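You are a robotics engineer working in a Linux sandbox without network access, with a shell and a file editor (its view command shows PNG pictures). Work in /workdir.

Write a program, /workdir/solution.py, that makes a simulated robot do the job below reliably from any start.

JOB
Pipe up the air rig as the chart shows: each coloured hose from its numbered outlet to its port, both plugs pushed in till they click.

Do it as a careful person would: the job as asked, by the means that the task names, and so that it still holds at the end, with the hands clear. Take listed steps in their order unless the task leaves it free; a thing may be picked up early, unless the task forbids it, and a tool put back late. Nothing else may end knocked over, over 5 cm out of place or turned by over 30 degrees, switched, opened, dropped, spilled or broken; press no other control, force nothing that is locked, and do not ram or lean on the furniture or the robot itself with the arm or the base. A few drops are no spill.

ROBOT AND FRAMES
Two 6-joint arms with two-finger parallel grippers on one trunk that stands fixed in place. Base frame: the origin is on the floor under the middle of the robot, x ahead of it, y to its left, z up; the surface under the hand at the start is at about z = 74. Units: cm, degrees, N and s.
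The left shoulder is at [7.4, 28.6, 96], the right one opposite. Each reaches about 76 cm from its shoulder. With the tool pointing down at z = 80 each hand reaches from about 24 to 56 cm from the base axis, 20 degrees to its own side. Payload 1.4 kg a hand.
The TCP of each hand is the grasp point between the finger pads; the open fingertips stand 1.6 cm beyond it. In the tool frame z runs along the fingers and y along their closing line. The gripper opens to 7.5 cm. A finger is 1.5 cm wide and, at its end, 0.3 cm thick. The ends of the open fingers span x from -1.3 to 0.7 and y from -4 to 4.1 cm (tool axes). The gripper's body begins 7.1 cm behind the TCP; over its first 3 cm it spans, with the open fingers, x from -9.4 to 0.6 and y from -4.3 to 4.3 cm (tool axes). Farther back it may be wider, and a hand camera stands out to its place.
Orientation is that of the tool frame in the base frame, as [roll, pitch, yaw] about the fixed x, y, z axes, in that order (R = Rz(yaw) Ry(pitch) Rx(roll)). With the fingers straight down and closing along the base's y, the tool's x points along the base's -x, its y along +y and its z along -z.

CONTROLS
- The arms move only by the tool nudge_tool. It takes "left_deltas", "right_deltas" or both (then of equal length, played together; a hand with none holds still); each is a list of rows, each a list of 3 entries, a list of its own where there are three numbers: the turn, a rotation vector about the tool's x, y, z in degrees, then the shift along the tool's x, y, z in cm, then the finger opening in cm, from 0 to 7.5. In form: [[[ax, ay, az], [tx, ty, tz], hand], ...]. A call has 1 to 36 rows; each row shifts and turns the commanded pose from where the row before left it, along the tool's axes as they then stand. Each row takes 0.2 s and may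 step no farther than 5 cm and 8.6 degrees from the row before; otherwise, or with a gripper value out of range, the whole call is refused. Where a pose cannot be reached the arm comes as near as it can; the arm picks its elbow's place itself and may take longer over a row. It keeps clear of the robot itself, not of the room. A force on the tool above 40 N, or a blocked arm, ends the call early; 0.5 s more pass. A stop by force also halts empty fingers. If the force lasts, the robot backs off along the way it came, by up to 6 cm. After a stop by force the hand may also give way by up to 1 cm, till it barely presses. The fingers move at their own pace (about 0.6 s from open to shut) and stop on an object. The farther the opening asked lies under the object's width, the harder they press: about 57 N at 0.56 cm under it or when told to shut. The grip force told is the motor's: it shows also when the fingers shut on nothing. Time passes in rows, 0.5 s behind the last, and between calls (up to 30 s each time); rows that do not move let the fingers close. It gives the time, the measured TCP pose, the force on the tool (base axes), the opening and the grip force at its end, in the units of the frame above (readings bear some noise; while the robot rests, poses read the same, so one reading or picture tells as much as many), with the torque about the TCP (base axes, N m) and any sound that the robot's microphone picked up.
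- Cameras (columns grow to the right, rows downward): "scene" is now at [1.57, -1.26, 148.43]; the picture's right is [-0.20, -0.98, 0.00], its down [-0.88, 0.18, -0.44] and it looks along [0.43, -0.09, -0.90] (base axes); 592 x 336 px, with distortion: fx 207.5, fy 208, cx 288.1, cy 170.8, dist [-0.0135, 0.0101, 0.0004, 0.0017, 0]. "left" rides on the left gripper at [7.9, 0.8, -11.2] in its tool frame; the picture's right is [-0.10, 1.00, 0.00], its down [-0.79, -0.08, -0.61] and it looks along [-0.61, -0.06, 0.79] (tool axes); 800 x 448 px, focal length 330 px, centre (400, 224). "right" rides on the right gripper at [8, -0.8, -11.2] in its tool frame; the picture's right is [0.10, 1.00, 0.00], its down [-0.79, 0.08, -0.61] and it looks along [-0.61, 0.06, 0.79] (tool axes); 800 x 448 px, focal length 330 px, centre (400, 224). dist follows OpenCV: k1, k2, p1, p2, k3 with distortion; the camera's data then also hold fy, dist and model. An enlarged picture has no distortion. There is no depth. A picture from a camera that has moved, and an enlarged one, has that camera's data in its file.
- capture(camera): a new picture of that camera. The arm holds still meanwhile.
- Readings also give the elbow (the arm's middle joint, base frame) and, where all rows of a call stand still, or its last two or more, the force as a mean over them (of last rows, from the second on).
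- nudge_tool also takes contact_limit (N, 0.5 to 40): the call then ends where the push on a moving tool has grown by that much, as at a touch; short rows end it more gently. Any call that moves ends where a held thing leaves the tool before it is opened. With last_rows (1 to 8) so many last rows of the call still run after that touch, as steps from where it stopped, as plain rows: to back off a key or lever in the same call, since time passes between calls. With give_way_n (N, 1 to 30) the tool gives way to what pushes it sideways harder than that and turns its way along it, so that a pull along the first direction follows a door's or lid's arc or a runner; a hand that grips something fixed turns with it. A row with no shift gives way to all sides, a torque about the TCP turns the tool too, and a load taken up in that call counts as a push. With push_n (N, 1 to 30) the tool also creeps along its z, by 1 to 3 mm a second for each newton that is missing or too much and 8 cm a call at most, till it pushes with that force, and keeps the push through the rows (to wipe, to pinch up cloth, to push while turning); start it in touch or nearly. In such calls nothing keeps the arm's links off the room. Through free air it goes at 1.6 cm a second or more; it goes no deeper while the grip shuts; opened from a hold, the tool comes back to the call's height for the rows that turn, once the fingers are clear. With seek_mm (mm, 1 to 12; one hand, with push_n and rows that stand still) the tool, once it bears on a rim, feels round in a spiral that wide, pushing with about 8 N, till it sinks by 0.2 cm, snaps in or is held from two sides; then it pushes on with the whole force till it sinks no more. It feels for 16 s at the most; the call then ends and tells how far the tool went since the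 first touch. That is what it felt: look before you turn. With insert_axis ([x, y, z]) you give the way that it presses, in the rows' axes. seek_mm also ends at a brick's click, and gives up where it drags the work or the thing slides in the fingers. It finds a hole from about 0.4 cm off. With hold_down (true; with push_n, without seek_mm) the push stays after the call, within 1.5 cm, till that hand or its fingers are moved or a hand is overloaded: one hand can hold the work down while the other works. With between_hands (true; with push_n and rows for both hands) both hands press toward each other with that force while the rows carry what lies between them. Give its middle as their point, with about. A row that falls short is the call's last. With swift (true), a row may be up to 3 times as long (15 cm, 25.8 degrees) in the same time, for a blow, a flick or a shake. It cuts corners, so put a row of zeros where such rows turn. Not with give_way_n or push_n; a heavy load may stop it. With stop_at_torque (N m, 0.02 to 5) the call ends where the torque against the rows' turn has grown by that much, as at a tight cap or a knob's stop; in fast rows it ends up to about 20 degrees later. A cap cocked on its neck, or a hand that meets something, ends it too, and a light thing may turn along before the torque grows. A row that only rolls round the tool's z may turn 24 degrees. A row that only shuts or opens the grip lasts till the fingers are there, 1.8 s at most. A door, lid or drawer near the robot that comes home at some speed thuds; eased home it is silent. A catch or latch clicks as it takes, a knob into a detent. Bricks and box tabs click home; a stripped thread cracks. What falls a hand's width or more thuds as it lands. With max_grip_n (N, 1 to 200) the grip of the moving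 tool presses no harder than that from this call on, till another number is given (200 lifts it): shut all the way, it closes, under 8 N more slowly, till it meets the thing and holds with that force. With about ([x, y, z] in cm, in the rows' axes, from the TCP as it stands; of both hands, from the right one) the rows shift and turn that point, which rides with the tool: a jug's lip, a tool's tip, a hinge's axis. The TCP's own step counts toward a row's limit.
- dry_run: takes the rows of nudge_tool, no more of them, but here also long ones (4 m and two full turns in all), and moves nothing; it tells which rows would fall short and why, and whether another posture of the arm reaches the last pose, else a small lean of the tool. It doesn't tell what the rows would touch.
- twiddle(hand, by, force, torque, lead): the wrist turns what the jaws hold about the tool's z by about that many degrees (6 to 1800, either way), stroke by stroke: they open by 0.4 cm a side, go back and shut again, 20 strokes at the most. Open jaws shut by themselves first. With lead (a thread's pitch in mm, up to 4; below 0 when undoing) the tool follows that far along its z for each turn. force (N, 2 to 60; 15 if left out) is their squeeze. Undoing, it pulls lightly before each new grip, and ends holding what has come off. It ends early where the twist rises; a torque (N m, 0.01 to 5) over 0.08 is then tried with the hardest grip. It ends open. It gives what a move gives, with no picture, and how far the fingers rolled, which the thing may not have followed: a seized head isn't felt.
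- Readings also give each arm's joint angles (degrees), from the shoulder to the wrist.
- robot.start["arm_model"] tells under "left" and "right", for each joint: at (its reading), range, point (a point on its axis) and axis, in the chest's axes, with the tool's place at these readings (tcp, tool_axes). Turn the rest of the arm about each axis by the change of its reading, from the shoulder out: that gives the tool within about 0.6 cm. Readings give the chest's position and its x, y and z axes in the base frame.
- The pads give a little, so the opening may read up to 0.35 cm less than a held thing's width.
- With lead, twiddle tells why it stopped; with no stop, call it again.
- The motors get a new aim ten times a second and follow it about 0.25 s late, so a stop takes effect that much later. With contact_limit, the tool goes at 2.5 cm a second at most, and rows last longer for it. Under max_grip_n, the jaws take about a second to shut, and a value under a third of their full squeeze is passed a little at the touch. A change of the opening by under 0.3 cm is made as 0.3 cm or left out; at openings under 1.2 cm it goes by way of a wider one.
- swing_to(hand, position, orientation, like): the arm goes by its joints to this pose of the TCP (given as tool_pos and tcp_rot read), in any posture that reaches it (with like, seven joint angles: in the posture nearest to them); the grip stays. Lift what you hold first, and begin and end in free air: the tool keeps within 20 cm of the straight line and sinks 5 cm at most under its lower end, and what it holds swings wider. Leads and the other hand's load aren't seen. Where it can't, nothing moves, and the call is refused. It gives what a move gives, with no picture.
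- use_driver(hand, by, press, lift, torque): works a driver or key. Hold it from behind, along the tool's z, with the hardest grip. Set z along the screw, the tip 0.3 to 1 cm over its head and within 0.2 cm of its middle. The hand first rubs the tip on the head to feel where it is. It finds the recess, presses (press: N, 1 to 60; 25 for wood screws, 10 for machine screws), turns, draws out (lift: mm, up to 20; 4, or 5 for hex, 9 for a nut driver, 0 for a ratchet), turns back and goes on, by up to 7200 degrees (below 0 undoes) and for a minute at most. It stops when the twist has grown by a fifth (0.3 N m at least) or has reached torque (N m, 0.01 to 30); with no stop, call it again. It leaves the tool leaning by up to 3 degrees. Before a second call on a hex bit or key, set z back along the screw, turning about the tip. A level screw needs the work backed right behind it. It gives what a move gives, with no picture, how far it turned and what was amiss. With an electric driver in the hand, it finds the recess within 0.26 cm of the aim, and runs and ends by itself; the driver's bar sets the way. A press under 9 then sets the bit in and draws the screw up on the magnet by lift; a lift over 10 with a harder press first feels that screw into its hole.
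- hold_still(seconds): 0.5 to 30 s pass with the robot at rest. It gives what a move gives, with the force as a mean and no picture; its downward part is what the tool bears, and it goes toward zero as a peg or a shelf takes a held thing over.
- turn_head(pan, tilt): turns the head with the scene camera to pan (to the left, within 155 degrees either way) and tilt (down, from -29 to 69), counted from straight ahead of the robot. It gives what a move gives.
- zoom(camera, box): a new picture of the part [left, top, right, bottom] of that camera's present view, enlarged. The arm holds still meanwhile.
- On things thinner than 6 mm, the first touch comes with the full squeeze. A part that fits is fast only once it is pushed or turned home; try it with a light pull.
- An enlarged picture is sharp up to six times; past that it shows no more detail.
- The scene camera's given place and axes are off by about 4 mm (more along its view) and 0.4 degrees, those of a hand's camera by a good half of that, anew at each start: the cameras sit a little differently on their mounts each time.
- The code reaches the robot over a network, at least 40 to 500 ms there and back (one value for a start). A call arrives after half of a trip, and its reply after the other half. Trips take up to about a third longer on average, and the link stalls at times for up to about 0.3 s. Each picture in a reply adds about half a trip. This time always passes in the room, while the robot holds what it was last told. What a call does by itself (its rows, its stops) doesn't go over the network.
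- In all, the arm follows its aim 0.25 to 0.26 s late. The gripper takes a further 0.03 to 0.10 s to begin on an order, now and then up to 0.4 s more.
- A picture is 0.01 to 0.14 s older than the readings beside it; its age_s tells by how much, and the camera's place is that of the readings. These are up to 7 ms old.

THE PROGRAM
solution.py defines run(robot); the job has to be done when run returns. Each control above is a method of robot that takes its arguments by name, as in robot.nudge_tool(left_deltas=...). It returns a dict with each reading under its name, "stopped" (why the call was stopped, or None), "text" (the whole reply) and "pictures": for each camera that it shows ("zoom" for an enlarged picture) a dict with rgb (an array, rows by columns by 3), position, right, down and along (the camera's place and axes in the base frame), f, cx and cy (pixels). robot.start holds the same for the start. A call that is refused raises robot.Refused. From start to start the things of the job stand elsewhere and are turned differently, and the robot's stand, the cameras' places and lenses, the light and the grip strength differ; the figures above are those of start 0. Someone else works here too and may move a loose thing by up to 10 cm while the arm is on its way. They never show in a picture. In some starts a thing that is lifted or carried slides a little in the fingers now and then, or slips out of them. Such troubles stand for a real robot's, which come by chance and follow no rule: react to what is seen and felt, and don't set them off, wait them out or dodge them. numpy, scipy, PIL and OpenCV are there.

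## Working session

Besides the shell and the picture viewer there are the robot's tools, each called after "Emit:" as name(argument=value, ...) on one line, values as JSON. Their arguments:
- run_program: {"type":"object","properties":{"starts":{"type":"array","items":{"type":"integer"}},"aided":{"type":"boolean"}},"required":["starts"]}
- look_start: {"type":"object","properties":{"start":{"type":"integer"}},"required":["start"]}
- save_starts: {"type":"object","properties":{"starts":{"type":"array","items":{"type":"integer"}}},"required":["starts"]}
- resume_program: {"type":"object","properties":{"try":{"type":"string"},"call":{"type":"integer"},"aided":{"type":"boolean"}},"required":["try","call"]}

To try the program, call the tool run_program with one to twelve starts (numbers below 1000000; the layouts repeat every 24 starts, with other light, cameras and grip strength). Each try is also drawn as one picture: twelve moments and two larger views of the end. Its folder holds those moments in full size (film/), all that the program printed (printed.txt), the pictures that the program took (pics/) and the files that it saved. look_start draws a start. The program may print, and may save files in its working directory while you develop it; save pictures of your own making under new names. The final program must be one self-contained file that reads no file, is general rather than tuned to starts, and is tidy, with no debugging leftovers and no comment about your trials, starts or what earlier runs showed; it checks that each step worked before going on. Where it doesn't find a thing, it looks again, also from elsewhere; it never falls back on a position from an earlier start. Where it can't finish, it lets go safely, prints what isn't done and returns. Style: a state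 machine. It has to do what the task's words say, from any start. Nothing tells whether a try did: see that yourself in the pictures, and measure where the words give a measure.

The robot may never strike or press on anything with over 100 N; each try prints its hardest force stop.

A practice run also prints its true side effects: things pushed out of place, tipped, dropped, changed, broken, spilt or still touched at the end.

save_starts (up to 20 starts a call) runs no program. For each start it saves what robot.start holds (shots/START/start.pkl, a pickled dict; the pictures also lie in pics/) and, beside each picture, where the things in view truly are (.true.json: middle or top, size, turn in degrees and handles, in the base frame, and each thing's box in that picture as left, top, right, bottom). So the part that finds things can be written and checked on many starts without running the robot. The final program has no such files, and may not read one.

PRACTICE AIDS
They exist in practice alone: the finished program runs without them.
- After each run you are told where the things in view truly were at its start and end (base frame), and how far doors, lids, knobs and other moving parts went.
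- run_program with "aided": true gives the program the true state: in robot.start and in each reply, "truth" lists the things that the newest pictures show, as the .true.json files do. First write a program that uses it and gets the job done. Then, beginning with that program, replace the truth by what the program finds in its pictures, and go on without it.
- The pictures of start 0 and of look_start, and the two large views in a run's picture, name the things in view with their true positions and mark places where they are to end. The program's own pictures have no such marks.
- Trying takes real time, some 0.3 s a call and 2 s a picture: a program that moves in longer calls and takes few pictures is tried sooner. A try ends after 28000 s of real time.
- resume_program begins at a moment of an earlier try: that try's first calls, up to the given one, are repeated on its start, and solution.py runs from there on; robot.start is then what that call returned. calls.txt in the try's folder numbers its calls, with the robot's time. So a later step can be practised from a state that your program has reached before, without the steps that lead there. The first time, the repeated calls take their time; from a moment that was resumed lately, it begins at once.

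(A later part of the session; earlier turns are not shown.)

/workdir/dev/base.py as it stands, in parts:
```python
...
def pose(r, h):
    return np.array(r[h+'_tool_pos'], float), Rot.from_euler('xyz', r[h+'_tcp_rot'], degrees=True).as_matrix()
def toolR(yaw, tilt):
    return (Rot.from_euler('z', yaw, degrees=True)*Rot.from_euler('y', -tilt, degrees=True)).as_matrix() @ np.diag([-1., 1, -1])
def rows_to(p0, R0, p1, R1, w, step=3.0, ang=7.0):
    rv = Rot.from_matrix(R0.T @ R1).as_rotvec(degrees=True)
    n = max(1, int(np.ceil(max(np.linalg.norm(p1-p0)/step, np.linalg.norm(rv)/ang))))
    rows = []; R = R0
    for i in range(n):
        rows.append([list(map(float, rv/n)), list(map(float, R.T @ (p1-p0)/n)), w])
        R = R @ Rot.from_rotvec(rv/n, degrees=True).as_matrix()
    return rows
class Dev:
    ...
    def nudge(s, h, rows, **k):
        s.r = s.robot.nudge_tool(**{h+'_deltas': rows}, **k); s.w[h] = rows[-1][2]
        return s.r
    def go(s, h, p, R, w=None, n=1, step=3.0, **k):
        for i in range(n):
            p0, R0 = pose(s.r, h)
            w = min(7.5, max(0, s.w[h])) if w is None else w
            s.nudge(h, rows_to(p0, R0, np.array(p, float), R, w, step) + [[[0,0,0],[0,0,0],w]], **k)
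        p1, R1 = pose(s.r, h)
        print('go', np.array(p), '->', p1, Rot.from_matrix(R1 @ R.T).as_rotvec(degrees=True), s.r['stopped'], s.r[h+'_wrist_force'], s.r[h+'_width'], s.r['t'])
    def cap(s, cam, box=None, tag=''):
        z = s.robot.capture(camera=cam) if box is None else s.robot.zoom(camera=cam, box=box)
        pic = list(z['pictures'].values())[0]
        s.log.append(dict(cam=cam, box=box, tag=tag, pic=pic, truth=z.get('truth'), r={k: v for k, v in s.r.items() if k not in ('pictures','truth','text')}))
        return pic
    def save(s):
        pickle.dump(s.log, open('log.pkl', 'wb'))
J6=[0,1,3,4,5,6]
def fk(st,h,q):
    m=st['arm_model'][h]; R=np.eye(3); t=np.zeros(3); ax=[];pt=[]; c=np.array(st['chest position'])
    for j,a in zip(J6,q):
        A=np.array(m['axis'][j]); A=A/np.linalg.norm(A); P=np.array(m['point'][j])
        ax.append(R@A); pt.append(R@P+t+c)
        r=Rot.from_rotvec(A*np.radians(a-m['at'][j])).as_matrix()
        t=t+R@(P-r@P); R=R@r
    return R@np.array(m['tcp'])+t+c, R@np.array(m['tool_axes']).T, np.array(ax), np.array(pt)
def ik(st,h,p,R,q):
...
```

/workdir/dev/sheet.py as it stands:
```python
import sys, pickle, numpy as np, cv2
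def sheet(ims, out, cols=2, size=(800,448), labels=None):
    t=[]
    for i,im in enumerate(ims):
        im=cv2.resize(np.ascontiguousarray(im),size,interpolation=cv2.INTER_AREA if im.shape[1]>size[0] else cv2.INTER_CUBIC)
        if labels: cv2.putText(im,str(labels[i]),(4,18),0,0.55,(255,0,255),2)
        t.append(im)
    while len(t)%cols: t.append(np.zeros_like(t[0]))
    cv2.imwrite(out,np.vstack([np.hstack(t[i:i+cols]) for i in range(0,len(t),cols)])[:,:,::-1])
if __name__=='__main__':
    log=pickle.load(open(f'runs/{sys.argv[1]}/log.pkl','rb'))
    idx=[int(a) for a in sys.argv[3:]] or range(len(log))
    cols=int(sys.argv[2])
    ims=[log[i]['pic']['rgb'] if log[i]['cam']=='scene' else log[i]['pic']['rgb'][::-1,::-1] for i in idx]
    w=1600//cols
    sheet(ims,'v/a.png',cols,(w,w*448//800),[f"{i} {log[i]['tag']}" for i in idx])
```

Emit:
run_program(starts=[0])

```text
start 0: the program ran to its end; ended at 114 s after 94 calls; force stops 0; side effects: none; picture: runs/006_start0/film.png
truly, at the start (base frame, cm): blue air hose middle [27.2, -10.3, 74.3]; blue hose plug middle [37.5, -4.2, 74.6], turned -77.0 degrees; blue hose plug middle [39.2, -11.2, 74.6], turned -77.0 degrees; red air hose middle [30.0, -24.5, 74.3]; red hose plug middle [41.3, -20.8, 74.6], turned -90.0 degrees; red hose plug middle [41.4, -28.0, 74.6], turned -90.0 degrees; yellow air hose middle [29.3, 15.0, 74.3]; yellow hose plug middle [42.3, 19.2, 74.6], turned -87.0 degrees; yellow hose plug middle [42.6, 12.0, 74.6], turned -87.0 degrees; black air hose middle [33.9, 1.0, 74.3]; black hose plug middle [44.9, 2.7, 74.6], turned -89.0 degrees; black hose plug middle [45.0, -4.5, 74.6], turned -89.0 degrees; green air hose middle [42.5, -37.7, 74.3]; green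 hose plug middle [56.1, -39.2, 74.6], turned -112.0 degrees; green hose plug middle [53.5, -45.9, 74.6], turned -112.0 degrees
truly, at the end (base frame, cm): blue air hose middle [27.2, -10.3, 74.3]; blue hose plug middle [37.5, -4.2, 74.6], turned -77.0 degrees; blue hose plug middle [39.2, -11.2, 74.6], turned -77.0 degrees; red air hose middle [30.0, -24.5, 74.3]; red hose plug middle [41.3, -20.8, 74.6], turned -90.0 degrees; red hose plug middle [41.4, -28.0, 74.6], turned -90.0 degrees; yellow air hose middle [29.3, 15.0, 74.3]; yellow hose plug middle [42.3, 19.2, 74.6], turned -87.0 degrees; yellow hose plug middle [42.6, 12.0, 74.6], turned -87.0 degrees; black air hose middle [33.9, 1.0, 74.3]; black hose plug middle [44.9, 2.7, 74.6], turned -89.0 degrees; black hose plug middle [45.0, -4.5, 74.6], turned -89.0 degrees; green air hose middle [42.5, -37.7, 74.3]; green hose plug middle [56.1, -39.2, 74.6], turned -112.0 degrees; green hose plug middle [53.5, -45.9, 74.6], turned -112.0 degrees; air chart middle [70.8, 1.1, 87.3], turned -96.0 degrees
go [ 30  40 100] -> [29.24 39.98 99.86] [0.29 0.6  1.1 ] None [-5.8, -3.0, -2.7] 7.49 3.4
```

```bash
cd /workdir; cat > dev/fric.py <<'EOF'
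import sys; sys.path.insert(0,'dev')
from base import *
st=pickle.load(open('shots/0/start.pkl','rb')); h='right'
rec=pickle.load(open('runs/006_start0/rec.pkl','rb'))
E=[];T=[]
for n,(tag,cp,cR,r) in enumerate(rec):
    q=np.array(r[h+'_joint angles'])[J6]; p,R=pose(r,h); q=ik(st,h,p,R,q); qc=ik(st,h,cp,cR,q)
    _,_,ax,pt=fk(st,h,q); Jm=np.vstack([np.cross(ax,(p-pt)/100).T,ax.T])
    tau=Jm.T@np.r_[r[h+'_wrist_force'],r[h+'_torque']]
    E.append(qc-q);T.append(tau)
    if n<30 or n>76 or n%3==0: print(tag,cp,p-cp,'e',qc-q,'tau',tau)
E=np.array(E);T=np.array(T)
for j in range(6): print(j,np.polyfit(E[:,j],T[:,j],1),np.corrcoef(E[:,j],T[:,j])[0,1])
EOF
python3 dev/fric.py
```

```text
go [ 43. -10.  81.] [-1.18 -0.67  0.01] e [ 0.35  1.06 -0.78 -2.67  1.16  0.6 ] tau [-0.28  0.48  1.62  1.15  0.14 -0.26]
still [ 43. -10.  81.] [-0.5  -0.37  0.16] e [ 0.34  0.95 -0.78 -0.79  0.78  0.57] tau [-0.55  0.13  1.24  0.93  0.19 -0.16]
still [ 43. -10.  81.] [-0.5  -0.36  0.17] e [ 0.32  0.95 -0.76 -0.82  0.78  0.56] tau [-0.95  0.56  1.43  0.94  0.36 -0.23]
still [ 43. -10.  81.] [-0.48 -0.35  0.17] e [ 0.32  0.9  -0.68 -0.88  0.73  0.46] tau [-0.08  0.04  0.94  0.74  0.03 -0.15]
hold [ 43. -10.  81.] [-0.46 -0.32  0.19] e [ 0.31  0.95 -0.74 -0.73  0.77  0.48] tau [-0.14  0.27  1.67  1.2   0.02 -0.18]
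ax1 [43.   -9.85 81.  ] [-0.45 -0.45  0.19] e [ 0.48  1.06 -0.93 -0.61  0.85  0.64] tau [-0.5   0.65  2.21  1.47  0.2  -0.29]
ax1 [43.  -9.7 81. ] [-0.37 -0.55  0.23] e [ 0.64  1.13 -0.96 -0.53  0.83  0.72] tau [-0.75  0.8   2.64  1.72  0.29 -0.29]
ax1 [43.   -9.55 81.  ] [-0.34 -0.6   0.24] e [ 0.73  1.22 -1.12 -0.32  0.87  0.75] tau [-0.8   0.85  2.74  1.77  0.32 -0.33]
ax1 [43.  -9.4 81. ] [-0.37 -0.47  0.23] e [ 0.54  1.13 -1.02 -0.36  0.83  0.67] tau [-0.76  0.59  2.47  1.65  0.3  -0.3 ]
ax1 [43.   -9.25 81.  ] [-0.16 -0.43  0.25] e [ 0.65  1.01 -0.89  0.01  0.87  0.77] tau [-0.7   0.95  2.99  1.9   0.24 -0.27]
ax1 [43.  -9.1 81. ] [-0.14 -0.34  0.31] e [ 0.56  1.05 -0.83  0.04  0.87  0.73] tau [-0.59  0.83  2.66  1.71  0.22 -0.28]
ax1 [43.   -8.95 81.  ] [-0.21 -0.4   0.24] e [ 0.54  1.09 -1.09  0.2   0.77  0.7 ] tau [-1.03  0.75  2.89  1.88  0.4  -0.36]
ax1 [43.  -9.1 81. ] [-0.21 -0.25  0.23] e [ 0.36  0.92 -0.84  0.07  0.69  0.52] tau [-0.55  0.38  2.22  1.51  0.19 -0.22]
ax1 [43.   -9.25 81.  ] [-0.19 -0.11  0.23] e [ 0.2   0.76 -0.56 -0.08  0.62  0.38] tau [-0.56  0.06  1.41  1.04  0.19 -0.17]
ax1 [43.  -9.4 81. ] [-0.18 -0.01  0.24] e [ 0.07  0.64 -0.34 -0.25  0.52  0.16] tau [ 0.05 -0.3   0.66  0.62 -0.04 -0.09]
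ax1 [43.   -9.55 81.  ] [-0.13  0.08  0.24] e [-0.01  0.47 -0.05 -0.41  0.44 -0.01] tau [-0.03 -0.08  0.46  0.4  -0.   -0.03]
ax1 [43.  -9.7 81. ] [-0.11  0.19  0.24] e [-0.13  0.33  0.18 -0.53  0.39 -0.12] tau [ 0.26 -0.05  0.55  0.46 -0.12 -0.02]
ax1 [43.   -9.85 81.  ] [-0.08  0.29  0.23] e [-0.25  0.17  0.43 -0.67  0.29 -0.32] tau [ 0.23 -1.04 -1.07 -0.42 -0.08  0.1 ]
ax1 [ 43. -10.  81.] [-0.08  0.42  0.23] e [-0.41  0.04  0.64 -0.79  0.22 -0.48] tau [ 0.8  -0.84 -0.82 -0.29 -0.29  0.1 ]
ax1 [ 43.   -10.15  81.  ] [-0.05  0.49  0.26] e [-0.51 -0.05  0.88 -0.99  0.13 -0.48] tau [ 0.6  -1.06 -1.75 -0.89 -0.21  0.15]
ax1 [ 43.  -10.3  81. ] [0.01 0.42 0.17] e [-0.41 -0.22  0.91 -0.87  0.09 -0.4 ] tau [ 0.99 -0.62 -1.63 -0.96 -0.4   0.2 ]
ax1 [ 43.   -10.45  81.  ] [0.   0.45 0.1 ] e [-0.5  -0.36  0.94 -0.84 -0.04 -0.5 ] tau [ 0.88 -0.88 -1.78 -0.97 -0.35  0.23]
ax1 [ 43.  -10.6  81. ] [-0.05  0.43 -0.02] e [-0.53 -0.49  0.87 -0.78 -0.09 -0.56] tau [ 0.53 -0.77 -1.75 -1.01 -0.21  0.17]
ax1 [ 43.   -10.75  81.  ] [-0.16  0.32 -0.17] e [-0.49 -0.57  0.65 -0.73 -0.12 -0.51] tau [ 0.69 -0.68 -1.85 -1.09 -0.27  0.15]
ax1 [ 43.  -10.6  81. ] [-0.14  0.17 -0.17] e [-0.28 -0.46  0.46 -0.6  -0.03 -0.31] tau [ 0.82 -0.61 -1.76 -1.04 -0.37  0.23]
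ax1 [ 43.   -10.45  81.  ] [-0.15  0.04 -0.18] e [-0.12 -0.33  0.23 -0.45  0.05 -0.16] tau [ 0.18 -0.29 -0.9  -0.53 -0.1   0.11]
ax1 [ 43.  -10.3  81. ] [-0.17 -0.08 -0.18] e [ 0.02 -0.19 -0.01 -0.33  0.11 -0.03] tau [ 0.06 -0.02 -0.49 -0.33 -0.01  0.05]
ax1 [ 43.   -10.15  81.  ] [-0.23 -0.14 -0.18] e [ 0.06 -0.03 -0.27 -0.19  0.17  0.1 ] tau [-0.39  0.21  0.44  0.23  0.15 -0.04]
ax1 [ 43. -10.  81.] [-0.24 -0.24 -0.19] e [ 0.19  0.08 -0.48 -0.03  0.27  0.31] tau [-0.29  0.75  1.36  0.74  0.09 -0.11]
ax2 [ 43.   -10.    81.15] [-0.22 -0.27 -0.33] e [ 0.24 -0.11 -0.58  0.27  0.29  0.36] tau [-0.5   1.26  2.02  1.05  0.18 -0.11]
ax2 [ 43.  -10.   81.3] [-0.23 -0.25 -0.46] e [ 0.21 -0.28 -0.67  0.52  0.28  0.33] tau [ 0.06  1.04  1.49  0.72 -0.04 -0.03]
ax2 [ 43.   -10.    81.75] [-0.43 -0.32 -0.9 ] e [ 0.12 -0.81 -0.84  0.6   0.21  0.27] tau [-0.35  1.49  1.88  0.86  0.09 -0.09]
ax2 [ 43.  -10.   81.9] [-0.53 -0.36 -1.  ] e [ 0.1  -0.95 -0.79  0.33  0.2   0.25] tau [-0.28  1.14  1.21  0.48  0.01 -0.05]
ax2 [ 43.   -10.    81.45] [-0.51 -0.34 -0.56] e [ 0.09 -0.44 -0.37 -0.6   0.2   0.24] tau [-0.35  0.98  1.24  0.62  0.13 -0.1 ]
ax2 [ 43. -10.  81.] [-0.33 -0.22 -0.06] e [ 0.08  0.09  0.03 -1.07  0.19  0.17] tau [-0.29  0.11  0.31  0.26  0.13 -0.11]
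ax2 [ 43.   -10.    80.55] [ 0.03 -0.06  0.44] e [ 0.15  0.64  0.19 -0.72  0.2   0.24] tau [-0.1  -1.   -0.32  0.15  0.1  -0.08]
ax2 [ 43.  -10.   80.4] [0.21 0.11 0.65] e [ 0.06  0.8   0.32 -0.46  0.15  0.23] tau [-0.28 -1.05 -0.48  0.03  0.15 -0.08]
ax2 [ 43.   -10.    80.85] [0.22 0.07 0.23] e [0.14 0.22 0.11 0.27 0.23 0.28] tau [ 0.09 -0.57 -0.33 -0.09  0.02 -0.03]
ax0 [ 43.3 -10.   81. ] [-0.12 -0.06  0.06] e [ 0.02  0.54 -0.84  0.7   0.09  0.03] tau [-0.12  0.66  1.58  0.9   0.04 -0.07]
ax0 [ 43.75 -10.    81.  ] [-0.32 -0.03  0.27] e [-0.15  1.22 -1.45  0.84  0.05 -0.15] tau [-0.25  1.2   2.84  1.65  0.07 -0.11]
ax0 [ 43.9 -10.   81. ] [-0.07  0.18  0.41] e [-0.22  0.89 -0.57  0.39  0.02 -0.27] tau [-0.03  0.46  2.24  1.43  0.04 -0.07]
ax0 [ 43.45 -10.    81.  ] [0.32 0.27 0.42] e [-0.05  0.29  0.4   0.18  0.09  0.01] tau [-0.39 -0.27  0.03  0.07  0.2  -0.05]
ax0 [ 43. -10.  81.] [0.37 0.16 0.14] e [ 0.15 -0.4   0.98 -0.33  0.24  0.28] tau [ 0.22 -0.82 -1.91 -1.16 -0.08  0.1 ]
ax0 [ 42.55 -10.    81.  ] [ 0.19 -0.11 -0.34] e [ 0.34 -1.03  0.95 -0.58  0.3   0.48] tau [-0.2  -0.4  -1.69 -1.08  0.06 -0.04]
ax0 [ 42.4 -10.   81. ] [-0.13 -0.27 -0.65] e [ 0.34 -1.17  0.52 -0.65  0.4   0.49] tau [-0.11  0.24 -1.51 -1.14 -0.02  0.07]
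ax0 [ 42.85 -10.    81.  ] [-0.53 -0.41 -0.66] e [ 0.19 -0.47 -0.62 -0.27  0.29  0.26] tau [ 0.34  0.75  0.36  0.05 -0.17  0.03]
rand [ 43.13 -10.13  81.64] [-0.63 -0.25 -1.15] e [-0.09 -1.04 -1.09  0.8   0.12 -0.16] tau [ 0.25  1.44  1.66  0.69 -0.15  0.03]
dither [ 43.13 -10.13  81.64] [-0.43 -0.15 -0.79] e [-0.07 -0.96 -0.2  -0.17  0.13 -0.14] tau [-0.03  0.74  0.16 -0.15 -0.06  0.04]
rand [ 43.1  -10.54  81.36] [-0.36  0.22 -0.51] e [-0.51 -1.    0.62 -0.96 -0.11 -0.52] tau [ 0.82 -0.47 -2.11 -1.36 -0.38  0.27]
dither [ 43.1  -10.54  81.36] [-0.22 -0.17 -0.69] e [ 0.05 -0.99  0.01 -0.07 -0.01 -0.05] tau [ 0.33  0.59 -0.33 -0.44 -0.15  0.07]
rand [44.3  -9.05 80.3 ] [ 0.02 -0.49  0.54] e [ 0.62  1.41 -1.03  0.26  0.31  0.62] tau [-0.97  0.34  2.    1.4   0.44 -0.29]
dither [44.3  -9.05 80.3 ] [0.08 0.16 0.5 ] e [-0.02  0.75 -0.05 -0.05  0.33  0.16] tau [-0.26 -0.81 -0.84 -0.35  0.12 -0.01]
rand [ 41.73 -10.62  81.04] [-0.25  0.06 -0.52] e [-0.18 -1.26  1.09 -1.46  0.23  0.04] tau [ 0.48 -0.45 -2.5  -1.65 -0.27  0.17]
dither [ 41.73 -10.62  81.04] [-0.26 -0.12 -0.6 ] e [ 0.05 -0.93  0.17 -0.38  0.27  0.09] tau [ 0.48  0.12 -1.32 -0.97 -0.23  0.09]
rand [ 40.67 -10.22  79.75] [ 0.13 -0.23  0.05] e [ 0.63 -0.37  1.12 -1.6   0.8   0.85] tau [-0.22 -0.98 -1.69 -0.84  0.08 -0.02]
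dither [ 40.67 -10.22  79.75] [-0.23 -0.09 -0.34] e [ 0.15 -0.38 -0.13 -0.1   0.59  0.23] tau [ 0.1   0.76  0.84  0.34 -0.14 -0.04]
rand [ 42.27 -10.54  80.68] [-0.05  0.44  0.02] e [-0.56  0.28 -0.79  1.49 -0.15 -0.73] tau [ 0.15  0.42  1.54  0.93 -0.11 -0.  ]
dither [ 42.27 -10.54  80.68] [-0.08 -0.03  0.04] e [-0.05  0.3  -0.45  0.35 -0.07 -0.08] tau [ 0.01  0.6   1.22  0.67  0.01 -0.04]
rand [43.41 -8.96 80.87] [ 0.35 -0.28  0.58] e [ 0.65  1.31 -1.07  1.38  0.37  0.74] tau [-0.71  0.14  1.7   1.23  0.28 -0.23]
dither [43.41 -8.96 80.87] [0.15 0.19 0.58] e [ 0.01  0.71  0.24 -0.29  0.34  0.19] tau [-0.26 -0.54 -0.56 -0.23  0.1  -0.03]
rand [ 44.37 -10.67  81.35] [-0.07  0.37  0.11] e [-0.61 -0.01  0.24 -0.22 -0.63 -1.13] tau [ 0.65 -0.4  -1.19 -0.76 -0.28  0.23]
dither [ 44.37 -10.67  81.35] [-0.27 -0.13 -0.23] e [-0.1  -0.02 -0.47  0.03 -0.22 -0.11] tau [ 0.17  0.57  0.76  0.38 -0.1   0.01]
0 [-1.03  0.01] -0.7247579389617969
1 [-0.01  0.19] -0.012647072453927549
2 [-2.06  0.04] -0.9396540941568047
3 [0.61 0.38] 0.43727073610836154
4 [ 0.31 -0.07] 0.532291962872613
5 [-0.25 -0.01] -0.7015452943658009
```

```bash
cd /workdir; cat >> dev/base.py <<'EOF'
class Ctl:
    def __init__(s,d,h,off):
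        s.d=d; s.h=h; s.st=d.robot.start; s.off=np.array(off); s.cp,s.cR=pose(d.r,h)
        s.lag=np.array([[.55,1.1,.95,1.0,.8,.7]]*2)
    def q(s):
        p,R=pose(s.d.r,s.h); return ik(s.st,s.h,p,R,np.array(s.d.r[s.h+'_joint angles'])[J6])
    def true(s): return fk(s.st,s.h,s.q()+s.off)[:2]
    def cmd(s,p,R,w,still=2,step=3.0,**k):
        rows=rows_to(s.cp,s.cR,p,R,w,step)+[[[0,0,0],[0,0,0],w]]*still
        r=s.d.nudge(s.h,rows,**k); s.cp,s.cR=p,R
        return r
    def goto(s,p,R,w,n=3,tol=0.08):
        p=np.array(p,float)
        for i in range(n):
            q=s.q(); qs=ik(s.st,s.h,p,R,q+s.off)-s.off; e=qs-q
            mv=abs(e)>0.12
            qc=np.where(mv,qs+np.where(e>0,s.lag[0],-s.lag[1]),q)
            cp,cR=fk(s.st,s.h,qc)[:2]; s.cmd(cp,cR,w)
            q2=s.q(); 
            for j in range(6):
                if mv[j] and (q2[j]-q[j])*np.sign(e[j])>0.1: 
                    k=0 if e[j]>0 else 1; s.lag[k,j]+=0.5*(abs(qc[j]-q2[j])-s.lag[k,j])
                elif mv[j]: s.lag[0 if e[j]>0 else 1,j]+=0.1
            p1,R1=s.true()
            print(' goto',p,'err',p1-p,'e0',e,'e1',qs-q2,s.d.r['stopped'] or '')
            if np.linalg.norm(p1-p)<tol: break
EOF
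cat dev/base.py > solution.py; cat >> solution.py <<'EOF'
def run(robot):
    d = Dev(robot); h='right'
    d.go('left', [30, 40, 100], toolR(0, 0))
    c=Ctl(d,h,[-0.5,1.35,-1.04,2.91,-0.25,0.76])
    R=toolR(0,30)
    G=np.array([40.65,-20.8,74.65])-R@[-0.2,0,0.9]
    c.goto(G+[0,0,5],R,3.0); d.cap(h,tag='above')
    c.goto(G+[0,0,1],R,3.0); d.cap(h,tag='1cm')
    c.goto(G,R,3.0); d.cap(h,tag='down'); d.cap(h,[300,130,500,242],tag='down')
    r=c.cmd(c.cp,c.cR,0,still=4); print(r['text'], c.true()[0]-G); d.cap(h,[300,130,500,242],tag='shut')
    c.goto(G+[0,0,4],R,0); d.cap(h,tag='lift'); d.cap(h,[300,130,500,242],tag='lift')
    print([t for t in d.r['truth'] if t['name']=='red hose plug'])
    S=np.array([48.3,-18.2,77.5]); T=S-[3.15,0,0]-R@[-0.2,0,0.9]
    c.goto(T-[1.5,0,0],R,0,n=5); d.cap(h,tag='pre'); d.cap(h,[300,130,500,242],tag='pre')
    c.goto(T-[0.5,0,0],R,0,n=5); d.cap(h,[300,130,500,242],tag='pre2'); d.cap('scene',[280,125,340,159])
    print([t for t in d.r['truth'] if t['name']=='red hose plug'])
    print(c.lag)
    ax=list(R.T@[1,0,0])
    r=d.nudge(h,[[[0,0,0],[0,0,0],0]]*10,push_n=20,seek_mm=5,insert_axis=ax); print(r['text'], c.true()[0]-T)
    print([t for t in d.r['truth'] if t['name']=='red hose plug'])
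    d.cap(h,[300,130,500,242],tag='pushed')
    r=d.nudge(h,[[[0,0,0],[0,0,0],0]]*3); print(r['text'], c.true()[0]-T)
    r=d.nudge(h,[[[0,0,0],[0,0,0],2.5]]*4); print(c.true()[0]-T)
    d.cap(h,[300,130,500,242],tag='open')
    d.go(h,pose(d.r,h)[0]+[-2,0,5],pose(d.r,h)[1]); d.cap(h,tag='away')
    for P in ([40,-18,85],[40,-18,85.3],[40,-10,85]):
        r=robot.swing_to(hand=h,position=P,orientation=list(Rot.from_matrix(R).as_euler('xyz',degrees=True))); d.r=r; print(r['text'][:100],pose(r,h)[0],r['right_tcp_rot'])
    d.save()
EOF
```

```text
(no output)
```

Emit:
run_program(starts=[0], aided=true)

```text
start 0: the program ran to its end; ended at 61 s after 44 calls; force stops 0; side effects: none; picture: runs/007_start0/film.png
truly, at the start (base frame, cm): blue air hose middle [27.2, -10.3, 74.3]; blue hose plug middle [37.5, -4.2, 74.6], turned -77.0 degrees; blue hose plug middle [39.2, -11.2, 74.6], turned -77.0 degrees; red air hose middle [30.0, -24.5, 74.3]; red hose plug middle [41.3, -20.8, 74.6], turned -90.0 degrees; red hose plug middle [41.4, -28.0, 74.6], turned -90.0 degrees; yellow air hose middle [29.3, 15.0, 74.3]; yellow hose plug middle [42.3, 19.2, 74.6], turned -87.0 degrees; yellow hose plug middle [42.6, 12.0, 74.6], turned -87.0 degrees; black air hose middle [33.9, 1.0, 74.3]; black hose plug middle [44.9, 2.7, 74.6], turned -89.0 degrees; black hose plug middle [45.0, -4.5, 74.6], turned -89.0 degrees; green air hose middle [42.5, -37.7, 74.3]; green hose plug middle [56.1, -39.2, 74.6], turned -112.0 degrees; green hose plug middle [53.5, -45.9, 74.6], turned -112.0 degrees
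truly, at the end (base frame, cm): blue air hose middle [27.2, -10.3, 74.3]; blue hose plug middle [37.5, -4.2, 74.6], turned -77.0 degrees; blue hose plug middle [39.2, -11.2, 74.6], turned -77.0 degrees; red air hose middle [33.8, -20.1, 74.3]; red hose plug middle [46.0, -18.7, 74.6], turned -100.0 degrees; red hose plug middle [43.7, -27.1, 74.6], turned -108.0 degrees; yellow air hose middle [29.3, 15.0, 74.3]; yellow hose plug middle [42.3, 19.2, 74.6], turned -87.0 degrees; yellow hose plug middle [42.6, 12.0, 74.6], turned -87.0 degrees; black air hose middle [33.9, 1.0, 74.3]; black hose plug middle [44.9, 2.7, 74.6], turned -89.0 degrees; black hose plug middle [45.0, -4.5, 74.6], turned -89.0 degrees; green air hose middle [42.5, -37.7, 74.3]; green hose plug middle [56.1, -39.2, 74.6], turned -112.0 degrees; green hose plug middle [53.5, -45.9, 74.6], turned -112.0 degrees; air chart middle [70.8, 1.1, 87.3], turned -96.0 degrees
ce: [-4.64, -1.95, -2.69]
left_torque: [0.06, -0.02, 0.06]
left_width: 7.49
left_grip_force: 0.0
left_joint angles: [-19.8, 5.8, 0.0, 94.0, 80.2, 90.4, -19.2]
left_elbow: [10.4, 31.6, 122.3]
right_tool_pos: [46.36, -18.07, 79.79]
right_tcp_rot: [-177.7, 21.3, -176.6]
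right_wrist_force: [-13.4, -0.5, -6.7]
right_mean force: [-14.06, -0.97, 3.63]
right_torque: [0.23, -0.18, -0.04]
right_width: 1.18
right_grip_force: 57.2
right_joint angles: [18.0, 34.2, 0.0, 103.3, 22.4, 97.5, 13.7]
right_elbow: [22.0, -24.78, 117.8]
right joints allow a turn about the tool's z of: [100.0, -130.0]
the right tool went since the first touch: [0.24, -0.04, 0.49]
chest position: [0.01, 0.0, 95.99]
chest axes: [[1.0, 0.0, 0.0], [0.0, 1.0, 0.0], [0.0, 0.0, 1.0]]
head pan, tilt: [-11.6, 63.7] [ 1.03 -0.37  0.93]
[{'name': 'red hose plug', 'centre': [46.3, -18.3, 78.1], 'size': [1.3, 1.3, 5.0], 'yaw': -88.0, 'tilt': 78, 'foot_top_z': [76.9, 79.3]}, {'name': 'red hose plug', 'centre': [43.6, -27.4, 74.7], 'size': [1.3, 1.3, 5.0], 'yaw': -108.0, 'tilt': 90, 'foot_top_z': [73.9, 75.5]}]
t: 54.8
left_tool_pos: [29.63, 40.14, 99.97]
left_tcp_rot: [179.7, -0.2, -179.4]
left_wrist_force: [-4.2, -2.2, -2.4]
left_mean force: [-4.34, -1.8, -2.59]
left_torque: [0.04, 0.0, 0.02]
left_width: 7.49
left_grip_force: 0.2
left_joint angles: [-19.8, 5.8, 0.0, 94.0, 80.2, 90.3, -19.2]
left_elbow: [10.4, 31.6, 122.3]
right_tool_pos: [46.36, -18.07, 79.8]
right_tcp_rot: [-177.7, 21.2, -176.6]
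right_wrist_force: [-13.0, -1.9, -6.2]
right_mean force: [-13.44, -1.22, -6.63]
right_torque: [0.21, -0.18, -0.04]
right_width: 1.18
right_grip_force: 57.0
right_joint angles: [18.0, 34.2, 0.0, 103.2, 22.5, 97.5, 13.7]
right_elbow: [22.0, -24.78, 117.8]
right joints allow a turn about the tool's z of: [100.0, -130.0]
chest position: [0.01, 0.0, 95.99]
chest axes: [[1.0, 0.0, 0.0], [0.0, 1.0, 0.0], [0.0, 0.0, 1.0]]
head pan, tilt: [-11.6, 63.7] [ 1.03 -0.37  0.95]
[ 1.18 -0.23  1.17]
go [ 44.5  -17.92  85.03] -> [ 49.43 -18.01  87.98] [  0.5  -12.59  -1.84] None [6.1, 2.6, 0.6] 2.47 57.7
t: 58.9
left_tool_pos: [29.65, 40.14, 99.98]
left_tcp_rot: [179.7, -0.1, -179.4]
left_wrist_force: [ [ 39.49 -18.67  84.32] [-177.7, 27.6, -178.4]
t: 59.7
left_tool_pos: [29.66, 40.15, 99.99]
left_tcp_rot: [179.7, -0.1, -179.4]
left_wrist_force: [ [ 40.03 -18.38  84.71] [-178.8, 29.2, -179.4]
t: 60.7
left_tool_pos: [29.66, 40.15, 99.99]
left_tcp_rot: [179.7, -0.1, -179.4]
left_wrist_force: [ [40.16 -9.73 85.38] [178.5, 30.9, -178.4]
```

```bash
cd /workdir; grep -v "^left_\|^chest\|^right_\|^right j" runs/007_start0/printed.txt | cut -c1-260 | head -50; python3 dev/sheet.py 007_start0 3
```

```text
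go [ 30  40 100] -> [29.28 39.96 99.92] [0.4 0.5 1.1] None [-5.7, -3.0, -2.6] 7.49 3.4
 goto [ 40.03 -20.8   80.33] err [-0.73 -0.2  -0.09] e0 [  8.38  10.8   37.63 -80.31   9.38   5.02] e1 [-0.16  0.7  -0.9  -0.75 -0.26 -0.13] 
 goto [ 40.03 -20.8   80.33] err [-0.17 -0.19 -0.13] e0 [-0.16  0.7  -0.9  -0.75 -0.26 -0.13] e1 [ 0.27  0.11 -0.5   0.29  0.17  0.2 ] 
 goto [ 40.03 -20.8   80.33] err [-0.27 -0.04 -0.04] e0 [ 0.27  0.11 -0.5   0.29  0.17  0.2 ] e1 [-0.03  0.21 -0.23 -0.41  0.15  0.16] 
 goto [ 40.03 -20.8   76.33] err [-0.28 -0.15 -0.53] e0 [ -0.03   7.87   1.92 -10.21   0.15   0.16] e1 [ 0.   -0.86 -0.3   0.54 -0.21 -0.02] 
 goto [ 40.03 -20.8   76.33] err [0.19 0.04 0.01] e0 [ 0.   -0.86 -0.3   0.54 -0.21 -0.02] e1 [ 0.09 -0.19  0.28  0.11  0.14  0.02] 
 goto [ 40.03 -20.8   76.33] err [ 0.22 -0.06  0.07] e0 [ 0.09 -0.19  0.28  0.11  0.14  0.02] e1 [ 0.2  -0.05  0.23  0.1   0.03  0.04] 
 goto [ 40.03 -20.8   75.33] err [-0.03  0.08  0.07] e0 [ 0.2   2.04  0.53 -2.3   0.03  0.04] e1 [-0.13  0.14  0.04 -0.21  0.04  0.04] 
 goto [ 40.03 -20.8   75.33] err [ 0.01 -0.11  0.07] e0 [-0.13  0.14  0.04 -0.21  0.04  0.04] e1 [ 0.19  0.16 -0.   -0.19  0.05  0.06] 
 goto [ 40.03 -20.8   75.33] err [-0.05  0.06  0.06] e0 [ 0.19  0.16 -0.   -0.19  0.05  0.06] e1 [-0.06  0.17 -0.06 -0.12  0.12  0.03] 
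t: 18.3
head pan, tilt: [-11.6, 63.7] [0.05 0.03 0.04]
 goto [ 40.03 -20.8   79.33] err [0.48 0.09 0.57] e0 [-0.13 -7.91 -1.83  9.96 -0.18  0.17] e1 [ 0.23  0.63  0.53 -0.2   0.25 -0.16] 
 goto [ 40.03 -20.8   79.33] err [-0.18 -0.06 -0.21] e0 [ 0.23  0.63  0.53 -0.2   0.25 -0.16] e1 [-0.1  -0.13 -0.5   0.54 -0.18  0.15] 
 goto [ 40.03 -20.8   79.33] err [-0.15 -0.03 -0.12] e0 [-0.1  -0.13 -0.5   0.54 -0.18  0.15] e1 [ 0.04  0.03 -0.45  0.4   0.11 -0.14] 
[{'name': 'red hose plug', 'centre': [41.0, -20.9, 78.3], 'size': [1.3, 1.3, 5.0], 'yaw': -90.0, 'tilt': 90, 'foot_top_z': [77.6, 78.9]}, {'name': 'red hose plug', 'centre': [41.4, -28.0, 74.6], 'size': [1.3, 1.3, 5.0], 'yaw': -92.0, 'tilt': 90, 'foot_top_z': 
 goto [ 43.03 -18.2   78.18] err [-0.17 -0.34 -0.46] e0 [ 2.67  8.05 -9.41  1.72  1.37  2.2 ] e1 [ 0.38 -0.67 -0.07 -0.    0.03  0.17] 
 goto [ 43.03 -18.2   78.18] err [-0.18 -0.14 -0.37] e0 [ 0.38 -0.67 -0.07 -0.    0.03  0.17] e1 [ 0.14 -0.55 -0.03 -0.04  0.07 -0.01] 
 goto [ 43.03 -18.2   78.18] err [-0.16 -0.09 -0.23] e0 [ 0.14 -0.55 -0.03 -0.04  0.07 -0.01] e1 [ 0.08 -0.27 -0.14 -0.    0.07 -0.02] 
 goto [ 43.03 -18.2   78.18] err [-0.08 -0.18 -0.2 ] e0 [ 0.08 -0.27 -0.14 -0.    0.07 -0.02] e1 [ 0.24 -0.24 -0.1   0.04  0.08  0.04] 
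 goto [ 43.03 -18.2   78.18] err [-0.15  0.1  -0.1 ] e0 [ 0.24 -0.24 -0.1   0.04  0.08  0.04] e1 [-0.17 -0.06 -0.13 -0.    0.09 -0.02] 
 goto [ 44.03 -18.2   78.18] err [-0.05  0.16  0.03] e0 [-0.72  1.43 -2.63  0.93 -0.17 -0.52] e1 [-0.27  0.08 -0.07  0.08 -0.01  0.26] 
 goto [ 44.03 -18.2   78.18] err [0.02 0.02 0.09] e0 [-0.27  0.08 -0.07  0.08 -0.01  0.26] e1 [-0.07  0.17 -0.08  0.06 -0.16 -0.23] 
 goto [ 44.03 -18.2   78.18] err [-0.04  0.11  0.02] e0 [-0.07  0.17 -0.08  0.06 -0.16 -0.23] e1 [-0.18  0.08 -0.11  0.11 -0.03 -0.08] 
 goto [ 44.03 -18.2   78.18] err [-0.    0.03  0.04] e0 [-0.18  0.08 -0.11  0.11 -0.03 -0.08] e1 [-0.09  0.07 -0.03  0.01 -0.13 -0.1 ] 
[{'name': 'red hose plug', 'centre': [45.2, -18.1, 77.5], 'size': [1.3, 1.3, 5.0], 'yaw': -90.0, 'tilt': 90, 'foot_top_z': [76.8, 78.1]}, {'name': 'red hose plug', 'centre': [42.0, -28.4, 74.6], 'size': [1.3, 1.3, 5.0], 'yaw': -105.0, 'tilt': 90, 'foot_top_z':
[[0.59 1.09 0.25 0.99 0.6  0.54]
 [0.47 1.43 1.18 1.01 0.48 0.44]]
t: 53.4
the right tool went since the first touch: [0.24, -0.04, 0.49]
head pan, tilt: [-11.6, 63.7] [ 1.03 -0.37  0.93]
[{'name': 'red hose plug', 'centre': [46.3, -18.3, 78.1], 'size': [1.3, 1.3, 5.0], 'yaw': -88.0, 'tilt': 78, 'foot_top_z': [76.9, 79.3]}, {'name': 'red hose plug', 'centre': [43.6, -27.4, 74.7], 'size': [1.3, 1.3, 5.0], 'yaw': -108.0, 'tilt': 90, 'foot_top_z':
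t: 54.8
head pan, tilt: [-11.6, 63.7] [ 1.03 -0.37  0.95]
[ 1.18 -0.23  1.17]
go [ 44.5  -17.92  85.03] -> [ 49.43 -18.01  87.98] [  0.5  -12.59  -1.84] None [6.1, 2.6, 0.6] 2.47 57.7
t: 58.9
t: 59.7
t: 60.7
```

View /workdir/v/a.png

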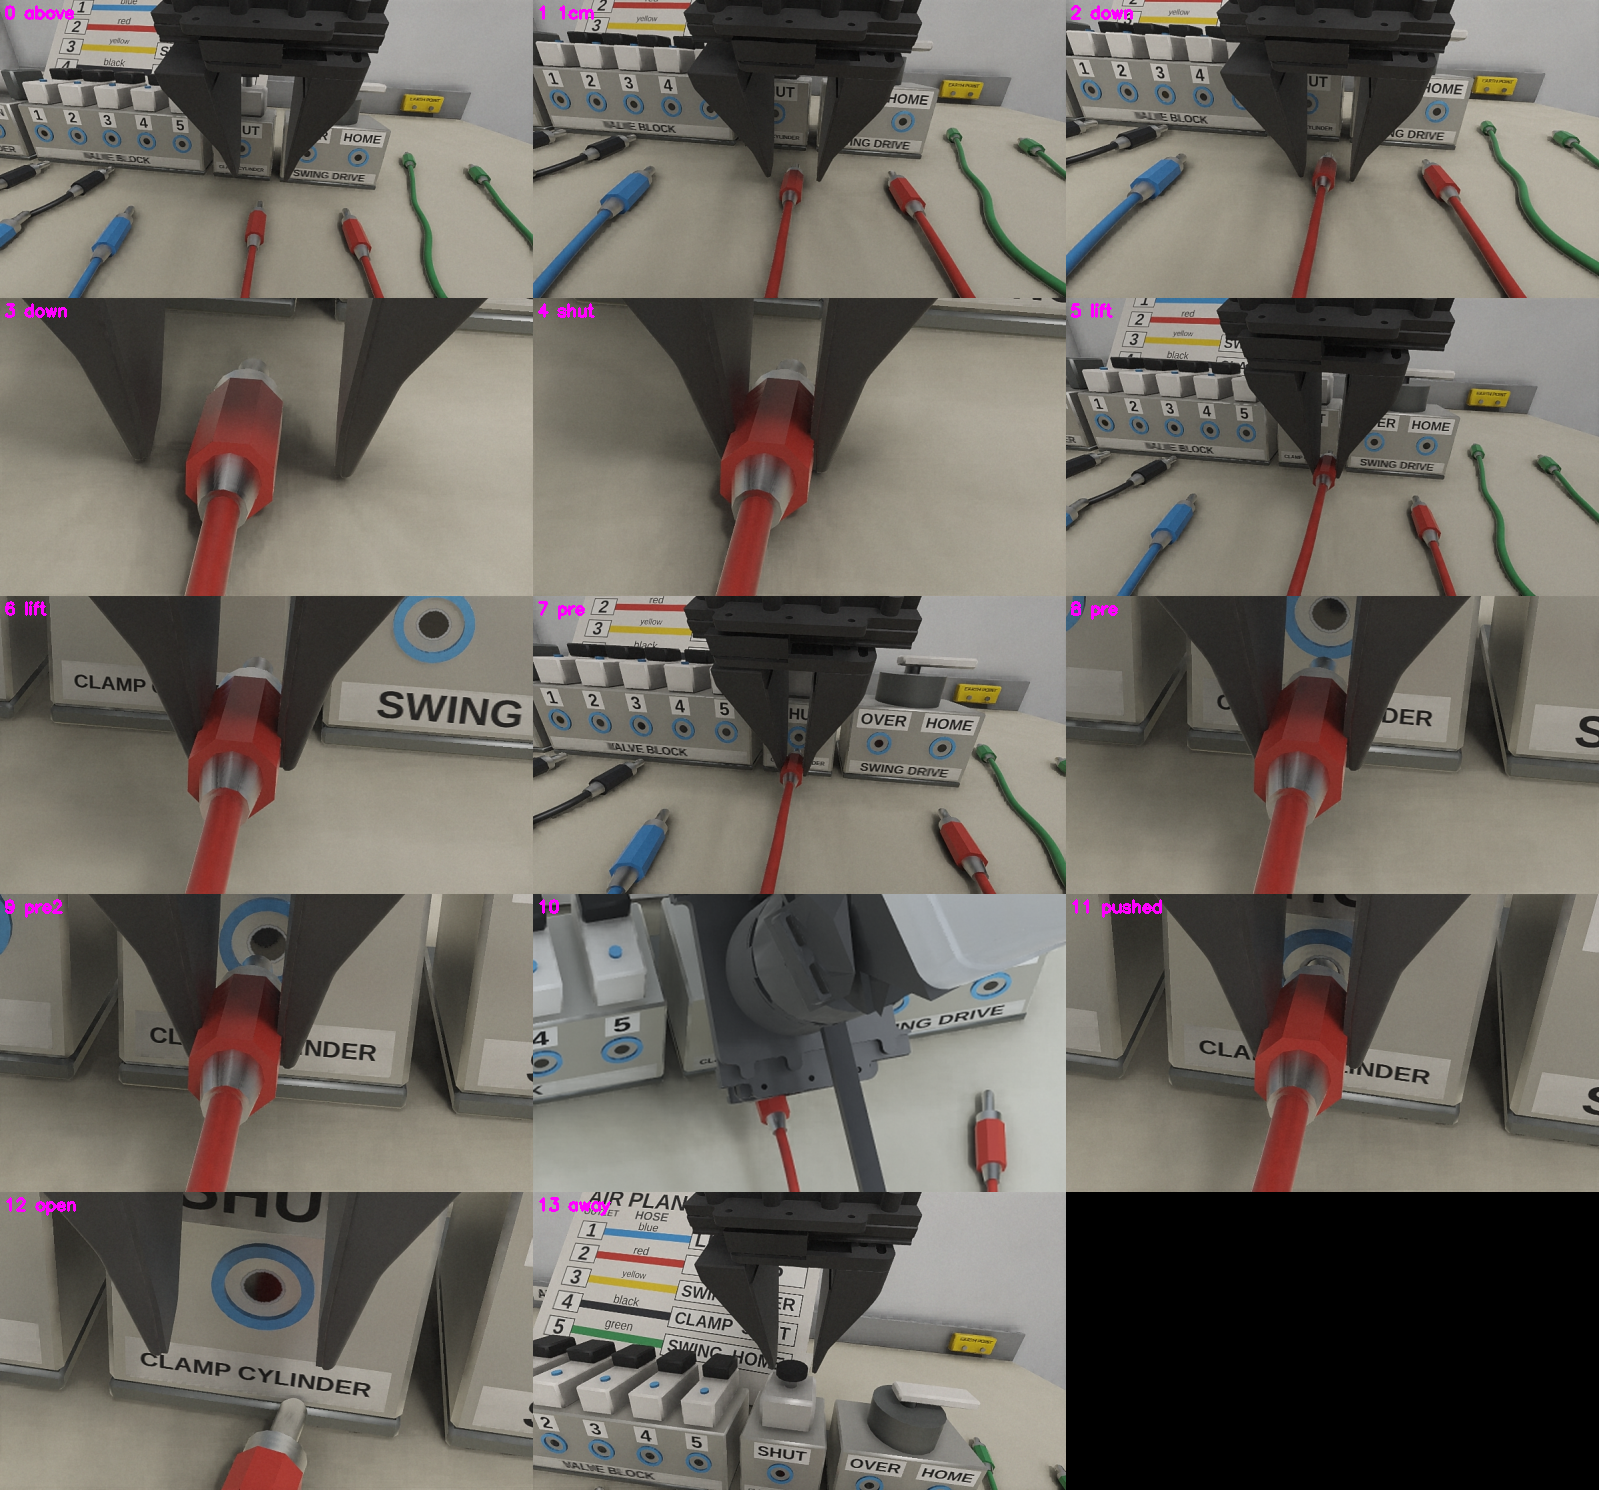

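```bash
cd /workdir
cat dev/base.py > solution.py; cat >> solution.py <<'EOF'
K=np.array([80,80,80,10,10,10.])
def run(robot):
    d = Dev(robot); h='right'
    d.go('left', [30, 40, 100], toolR(0, 0))
    c=Ctl(d,h,[-0.5,1.35,-1.04,2.91,-0.25,0.76])
    R=toolR(0,30)
    G=np.array([40.65,-20.8,74.65])-R@[-0.2,0,0.9]
    c.goto(G+[0,0,5],R,3.0); d.cap(h,tag='above')
    c.goto(G+[0,0,1],R,3.0)
    c.goto(G,R,3.0)
    r=c.cmd(c.cp,c.cR,0,still=4)
    c.goto(G+[0,0,4],R,0)
    S=np.array([48.3,-18.2,77.5]); T=S-[3.15,0,0]-R@[-0.2,0,0.9]
    c.goto(T-[1.5,0,0],R,0,n=5)
    c.goto(T-[0.5,0,0],R,0,n=5)
    def show(tag):
        p,R1=c.true(); t=[t for t in d.r['truth'] if t['name']=='red hose plug'][0]
        extra={k:v for k,v in d.r.items() if not k.startswith(('left','right','chest','head','t','pic','stopped'))}
        print(tag,'pos',p-T,'rot',Rot.from_matrix(R1@R.T).as_rotvec(degrees=True),'F',d.r['right_wrist_force'],d.r['right_torque'],t['centre'],t['yaw'],t['tilt'],d.r['stopped'],extra)
    show('pre')
    for x in (0,0.3,0.6):
        c.goto(T+[x,0,0],R,0,n=1); show(f'x{x}')
    d.cap(h,[300,130,500,242],tag='in')
    for F in (1,2,3,4,6,8,10,12,14,16,18,20,22,24,26,28,30):
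        p,_=c.true(); q=c.q(); x=p[0]-T[0]
        qs=ik(c.st,h,T+[x+0.2,0,0],R,q+c.off)-c.off
        p1,_,ax,pt=fk(c.st,h,qs); tip=p1+R@[-0.2,0,0.9]
        tau=np.cross(ax,(tip-pt)/100)@[F,0,0]
        e=qs-q; qc=qs+np.degrees(tau/K)+np.clip(e/0.3,-1,1)*c.lag.mean(0)
        cp,cR=fk(c.st,h,qc)[:2]; c.cmd(cp,cR,0); show(f'F{F}'); print('    e',qc-c.q(), qs-c.q())
        if 'click' in d.r['text'] or d.r['stopped']: print(d.r['text']); break
    d.cap(h,[300,130,500,242],tag='pushed')
    q=c.q(); c.cmd(*fk(c.st,h,q)[:2],0); show('relax')
    c.cmd(c.cp,c.cR,2.5,still=4); show('open')
    d.cap(h,[300,130,500,242],tag='open')
    c.goto(T+[-1,0,5],R,2.5,n=1); d.cap(h,tag='away'); show('away')
    d.save()
EOF
```

```text
(no output)
```

Emit:
run_program(starts=[0], aided=true)

```text
start 0: the program ran to its end; ended at 62 s after 49 calls; force stops 0; side effects: none; picture: runs/008_start0/film.png
truly, at the start (base frame, cm): blue air hose middle [27.2, -10.3, 74.3]; blue hose plug middle [37.5, -4.2, 74.6], turned -77.0 degrees; blue hose plug middle [39.2, -11.2, 74.6], turned -77.0 degrees; red air hose middle [30.0, -24.5, 74.3]; red hose plug middle [41.3, -20.8, 74.6], turned -90.0 degrees; red hose plug middle [41.4, -28.0, 74.6], turned -90.0 degrees; yellow air hose middle [29.3, 15.0, 74.3]; yellow hose plug middle [42.3, 19.2, 74.6], turned -87.0 degrees; yellow hose plug middle [42.6, 12.0, 74.6], turned -87.0 degrees; black air hose middle [33.9, 1.0, 74.3]; black hose plug middle [44.9, 2.7, 74.6], turned -89.0 degrees; black hose plug middle [45.0, -4.5, 74.6], turned -89.0 degrees; green air hose middle [42.5, -37.7, 74.3]; green hose plug middle [56.1, -39.2, 74.6], turned -112.0 degrees; green hose plug middle [53.5,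 -45.9, 74.6], turned -112.0 degrees
truly, at the end (base frame, cm): blue air hose middle [27.2, -10.3, 74.3]; blue hose plug middle [37.5, -4.2, 74.6], turned -77.0 degrees; blue hose plug middle [39.2, -11.2, 74.6], turned -77.0 degrees; red air hose middle [19.7, -30.1, 74.2]; red hose plug middle [27.5, -22.6, 74.6], turned -71.0 degrees; red hose plug middle [32.5, -28.2, 74.6], turned -68.0 degrees; yellow air hose middle [29.3, 15.0, 74.3]; yellow hose plug middle [42.3, 19.2, 74.6], turned -87.0 degrees; yellow hose plug middle [42.6, 12.0, 74.6], turned -87.0 degrees; black air hose middle [33.9, 1.0, 74.3]; black hose plug middle [44.9, 2.7, 74.6], turned -89.0 degrees; black hose plug middle [45.0, -4.5, 74.6], turned -89.0 degrees; green air hose middle [42.5, -37.7, 74.3]; green hose plug middle [56.1, -39.2, 74.6], turned -112.0 degrees; green hose plug middle [53.5, -45.9, 74.6], turned -112.0 degrees
0.28 -0.21] F [-26.7, -4.2, 2.2] [0.02, 0.03, 0.01] [46.0, -18.1, 77.2] -90.0 89 None {}
    e [ -1.54  -0.38  -6.62 -21.59   3.86   0.09] [ 0.04  0.48 -0.69  0.35 -0.51  0.09]
F20 pos [ 0.87 -0.25  0.13] rot [-0.41 -0.38 -0.11] F [-31.2, -5.4, 4.2] [0.06, 0.06, 0.04] [46.0, -18.1, 77.2] -90.0 89 None {}
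    e [ -1.7   -0.49  -7.28 -24.02   4.45   0.22] [ 0.05  0.61 -0.8   0.46 -0.47  0.2 ]
F22 pos [ 0.94 -0.27  0.13] rot [-0.5  -0.48 -0.15] F [-33.3, -5.6, 3.2] [0.08, 0.01, -0.02] [46.0, -18.1, 77.2] -90.0 89 None {}
    e [ -1.87  -0.7   -7.9  -26.43   4.86   0.44] [ 0.03  0.64 -0.87  0.56 -0.61  0.2 ]
F24 pos [ 0.48 -0.05 -0.03] rot [-0.26  0.62 -0.02] F [-0.1, 0.7, -0.9] [-0.03, 0.05, -0.03] [46.0, -18.1, 77.2] -90.0 89 stopped in row 3 (right hand): the arm was blocked; the commanded pose is now the measured one {'stops so far': 1}
    e [ -2.39  -0.91  -8.55 -29.93   5.82  -0.04] [-0.28  0.67 -0.98 -0.4  -0.18 -0.24]
t: 55.4
left_tool_pos: [29.59, 40.14, 100.0]
left_tcp_rot: [179.6, -0.1, -179.4]
left_wrist_force: [-1.4, -0.5, 0.0]
left_mean force: [-4.5, -1.87, -2.12]
left_torque: [0.0, 0.0, 0.01]
left_width: 7.49
left_grip_force: 0.0
left_joint angles: [-19.8, 5.7, 0.0, 94.1, 80.2, 90.4, -19.1]
left_elbow: [10.3, 31.61, 122.3]
right_tool_pos: [45.72, -17.76, 79.01]
right_tcp_rot: [179.8, 32.5, -179.1]
right_wrist_force: [-0.1, 0.7, -0.9]
right_mean force: [-34.47, -5.71, 3.34]
right_torque: [-0.03, 0.05, -0.03]
right_width: 1.18
right_grip_force: 56.6
right_joint angles: [19.3, 28.4, 0.0, 119.3, 1.1, 99.5, 15.7]
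right_elbow: [19.7, -25.18, 119.18]
right joints allow a turn about the tool's z of: [100.0, -140.0]
chest position: [0.02, 0.0, 95.99]
chest axes: [[1.0, 0.0001, 0.0], [-0.0001, 1.0, 0.0], [0.0, 0.0, 1.0]]
head pan, tilt: [-11.6, 63.7]
stops so far: 1
stopped in row 3 (right hand): the arm was blocked; the commanded pose is now the measured one
relax pos [-18.67  -4.42  -1.13] rot [-8.6  37.44  5.14] F [4.3, -0.4, -2.1] [-0.04, -0.11, -0.03] [26.7, -23.0, 75.9] -83.0 53 None {'stops so far': 1}
open pos [-18.86  -4.5   -1.06] rot [-8.79 37.82  5.33] F [2.8, 0.6, -2.0] [-0.07, -0.07, -0.05] [27.5, -22.6, 74.6] -71.0 90 None {'stops so far': 1}
 goto [ 43.53 -18.2   83.18] err [-14.5   -3.44  -1.1 ] e0 [ -1.24  -5.86 -10.13 -22.17   5.38   3.25] e1 [ -0.89  -1.    -0.79 -33.33   5.17   3.34] 
away pos [-15.5   -3.44   3.9 ] rot [-7.96 34.89  5.17] F [-0.5, -0.2, -4.0] [0.04, -0.06, 0.08] [27.5, -22.6, 74.6] -71.0 90 None {'stops so far': 1}
```

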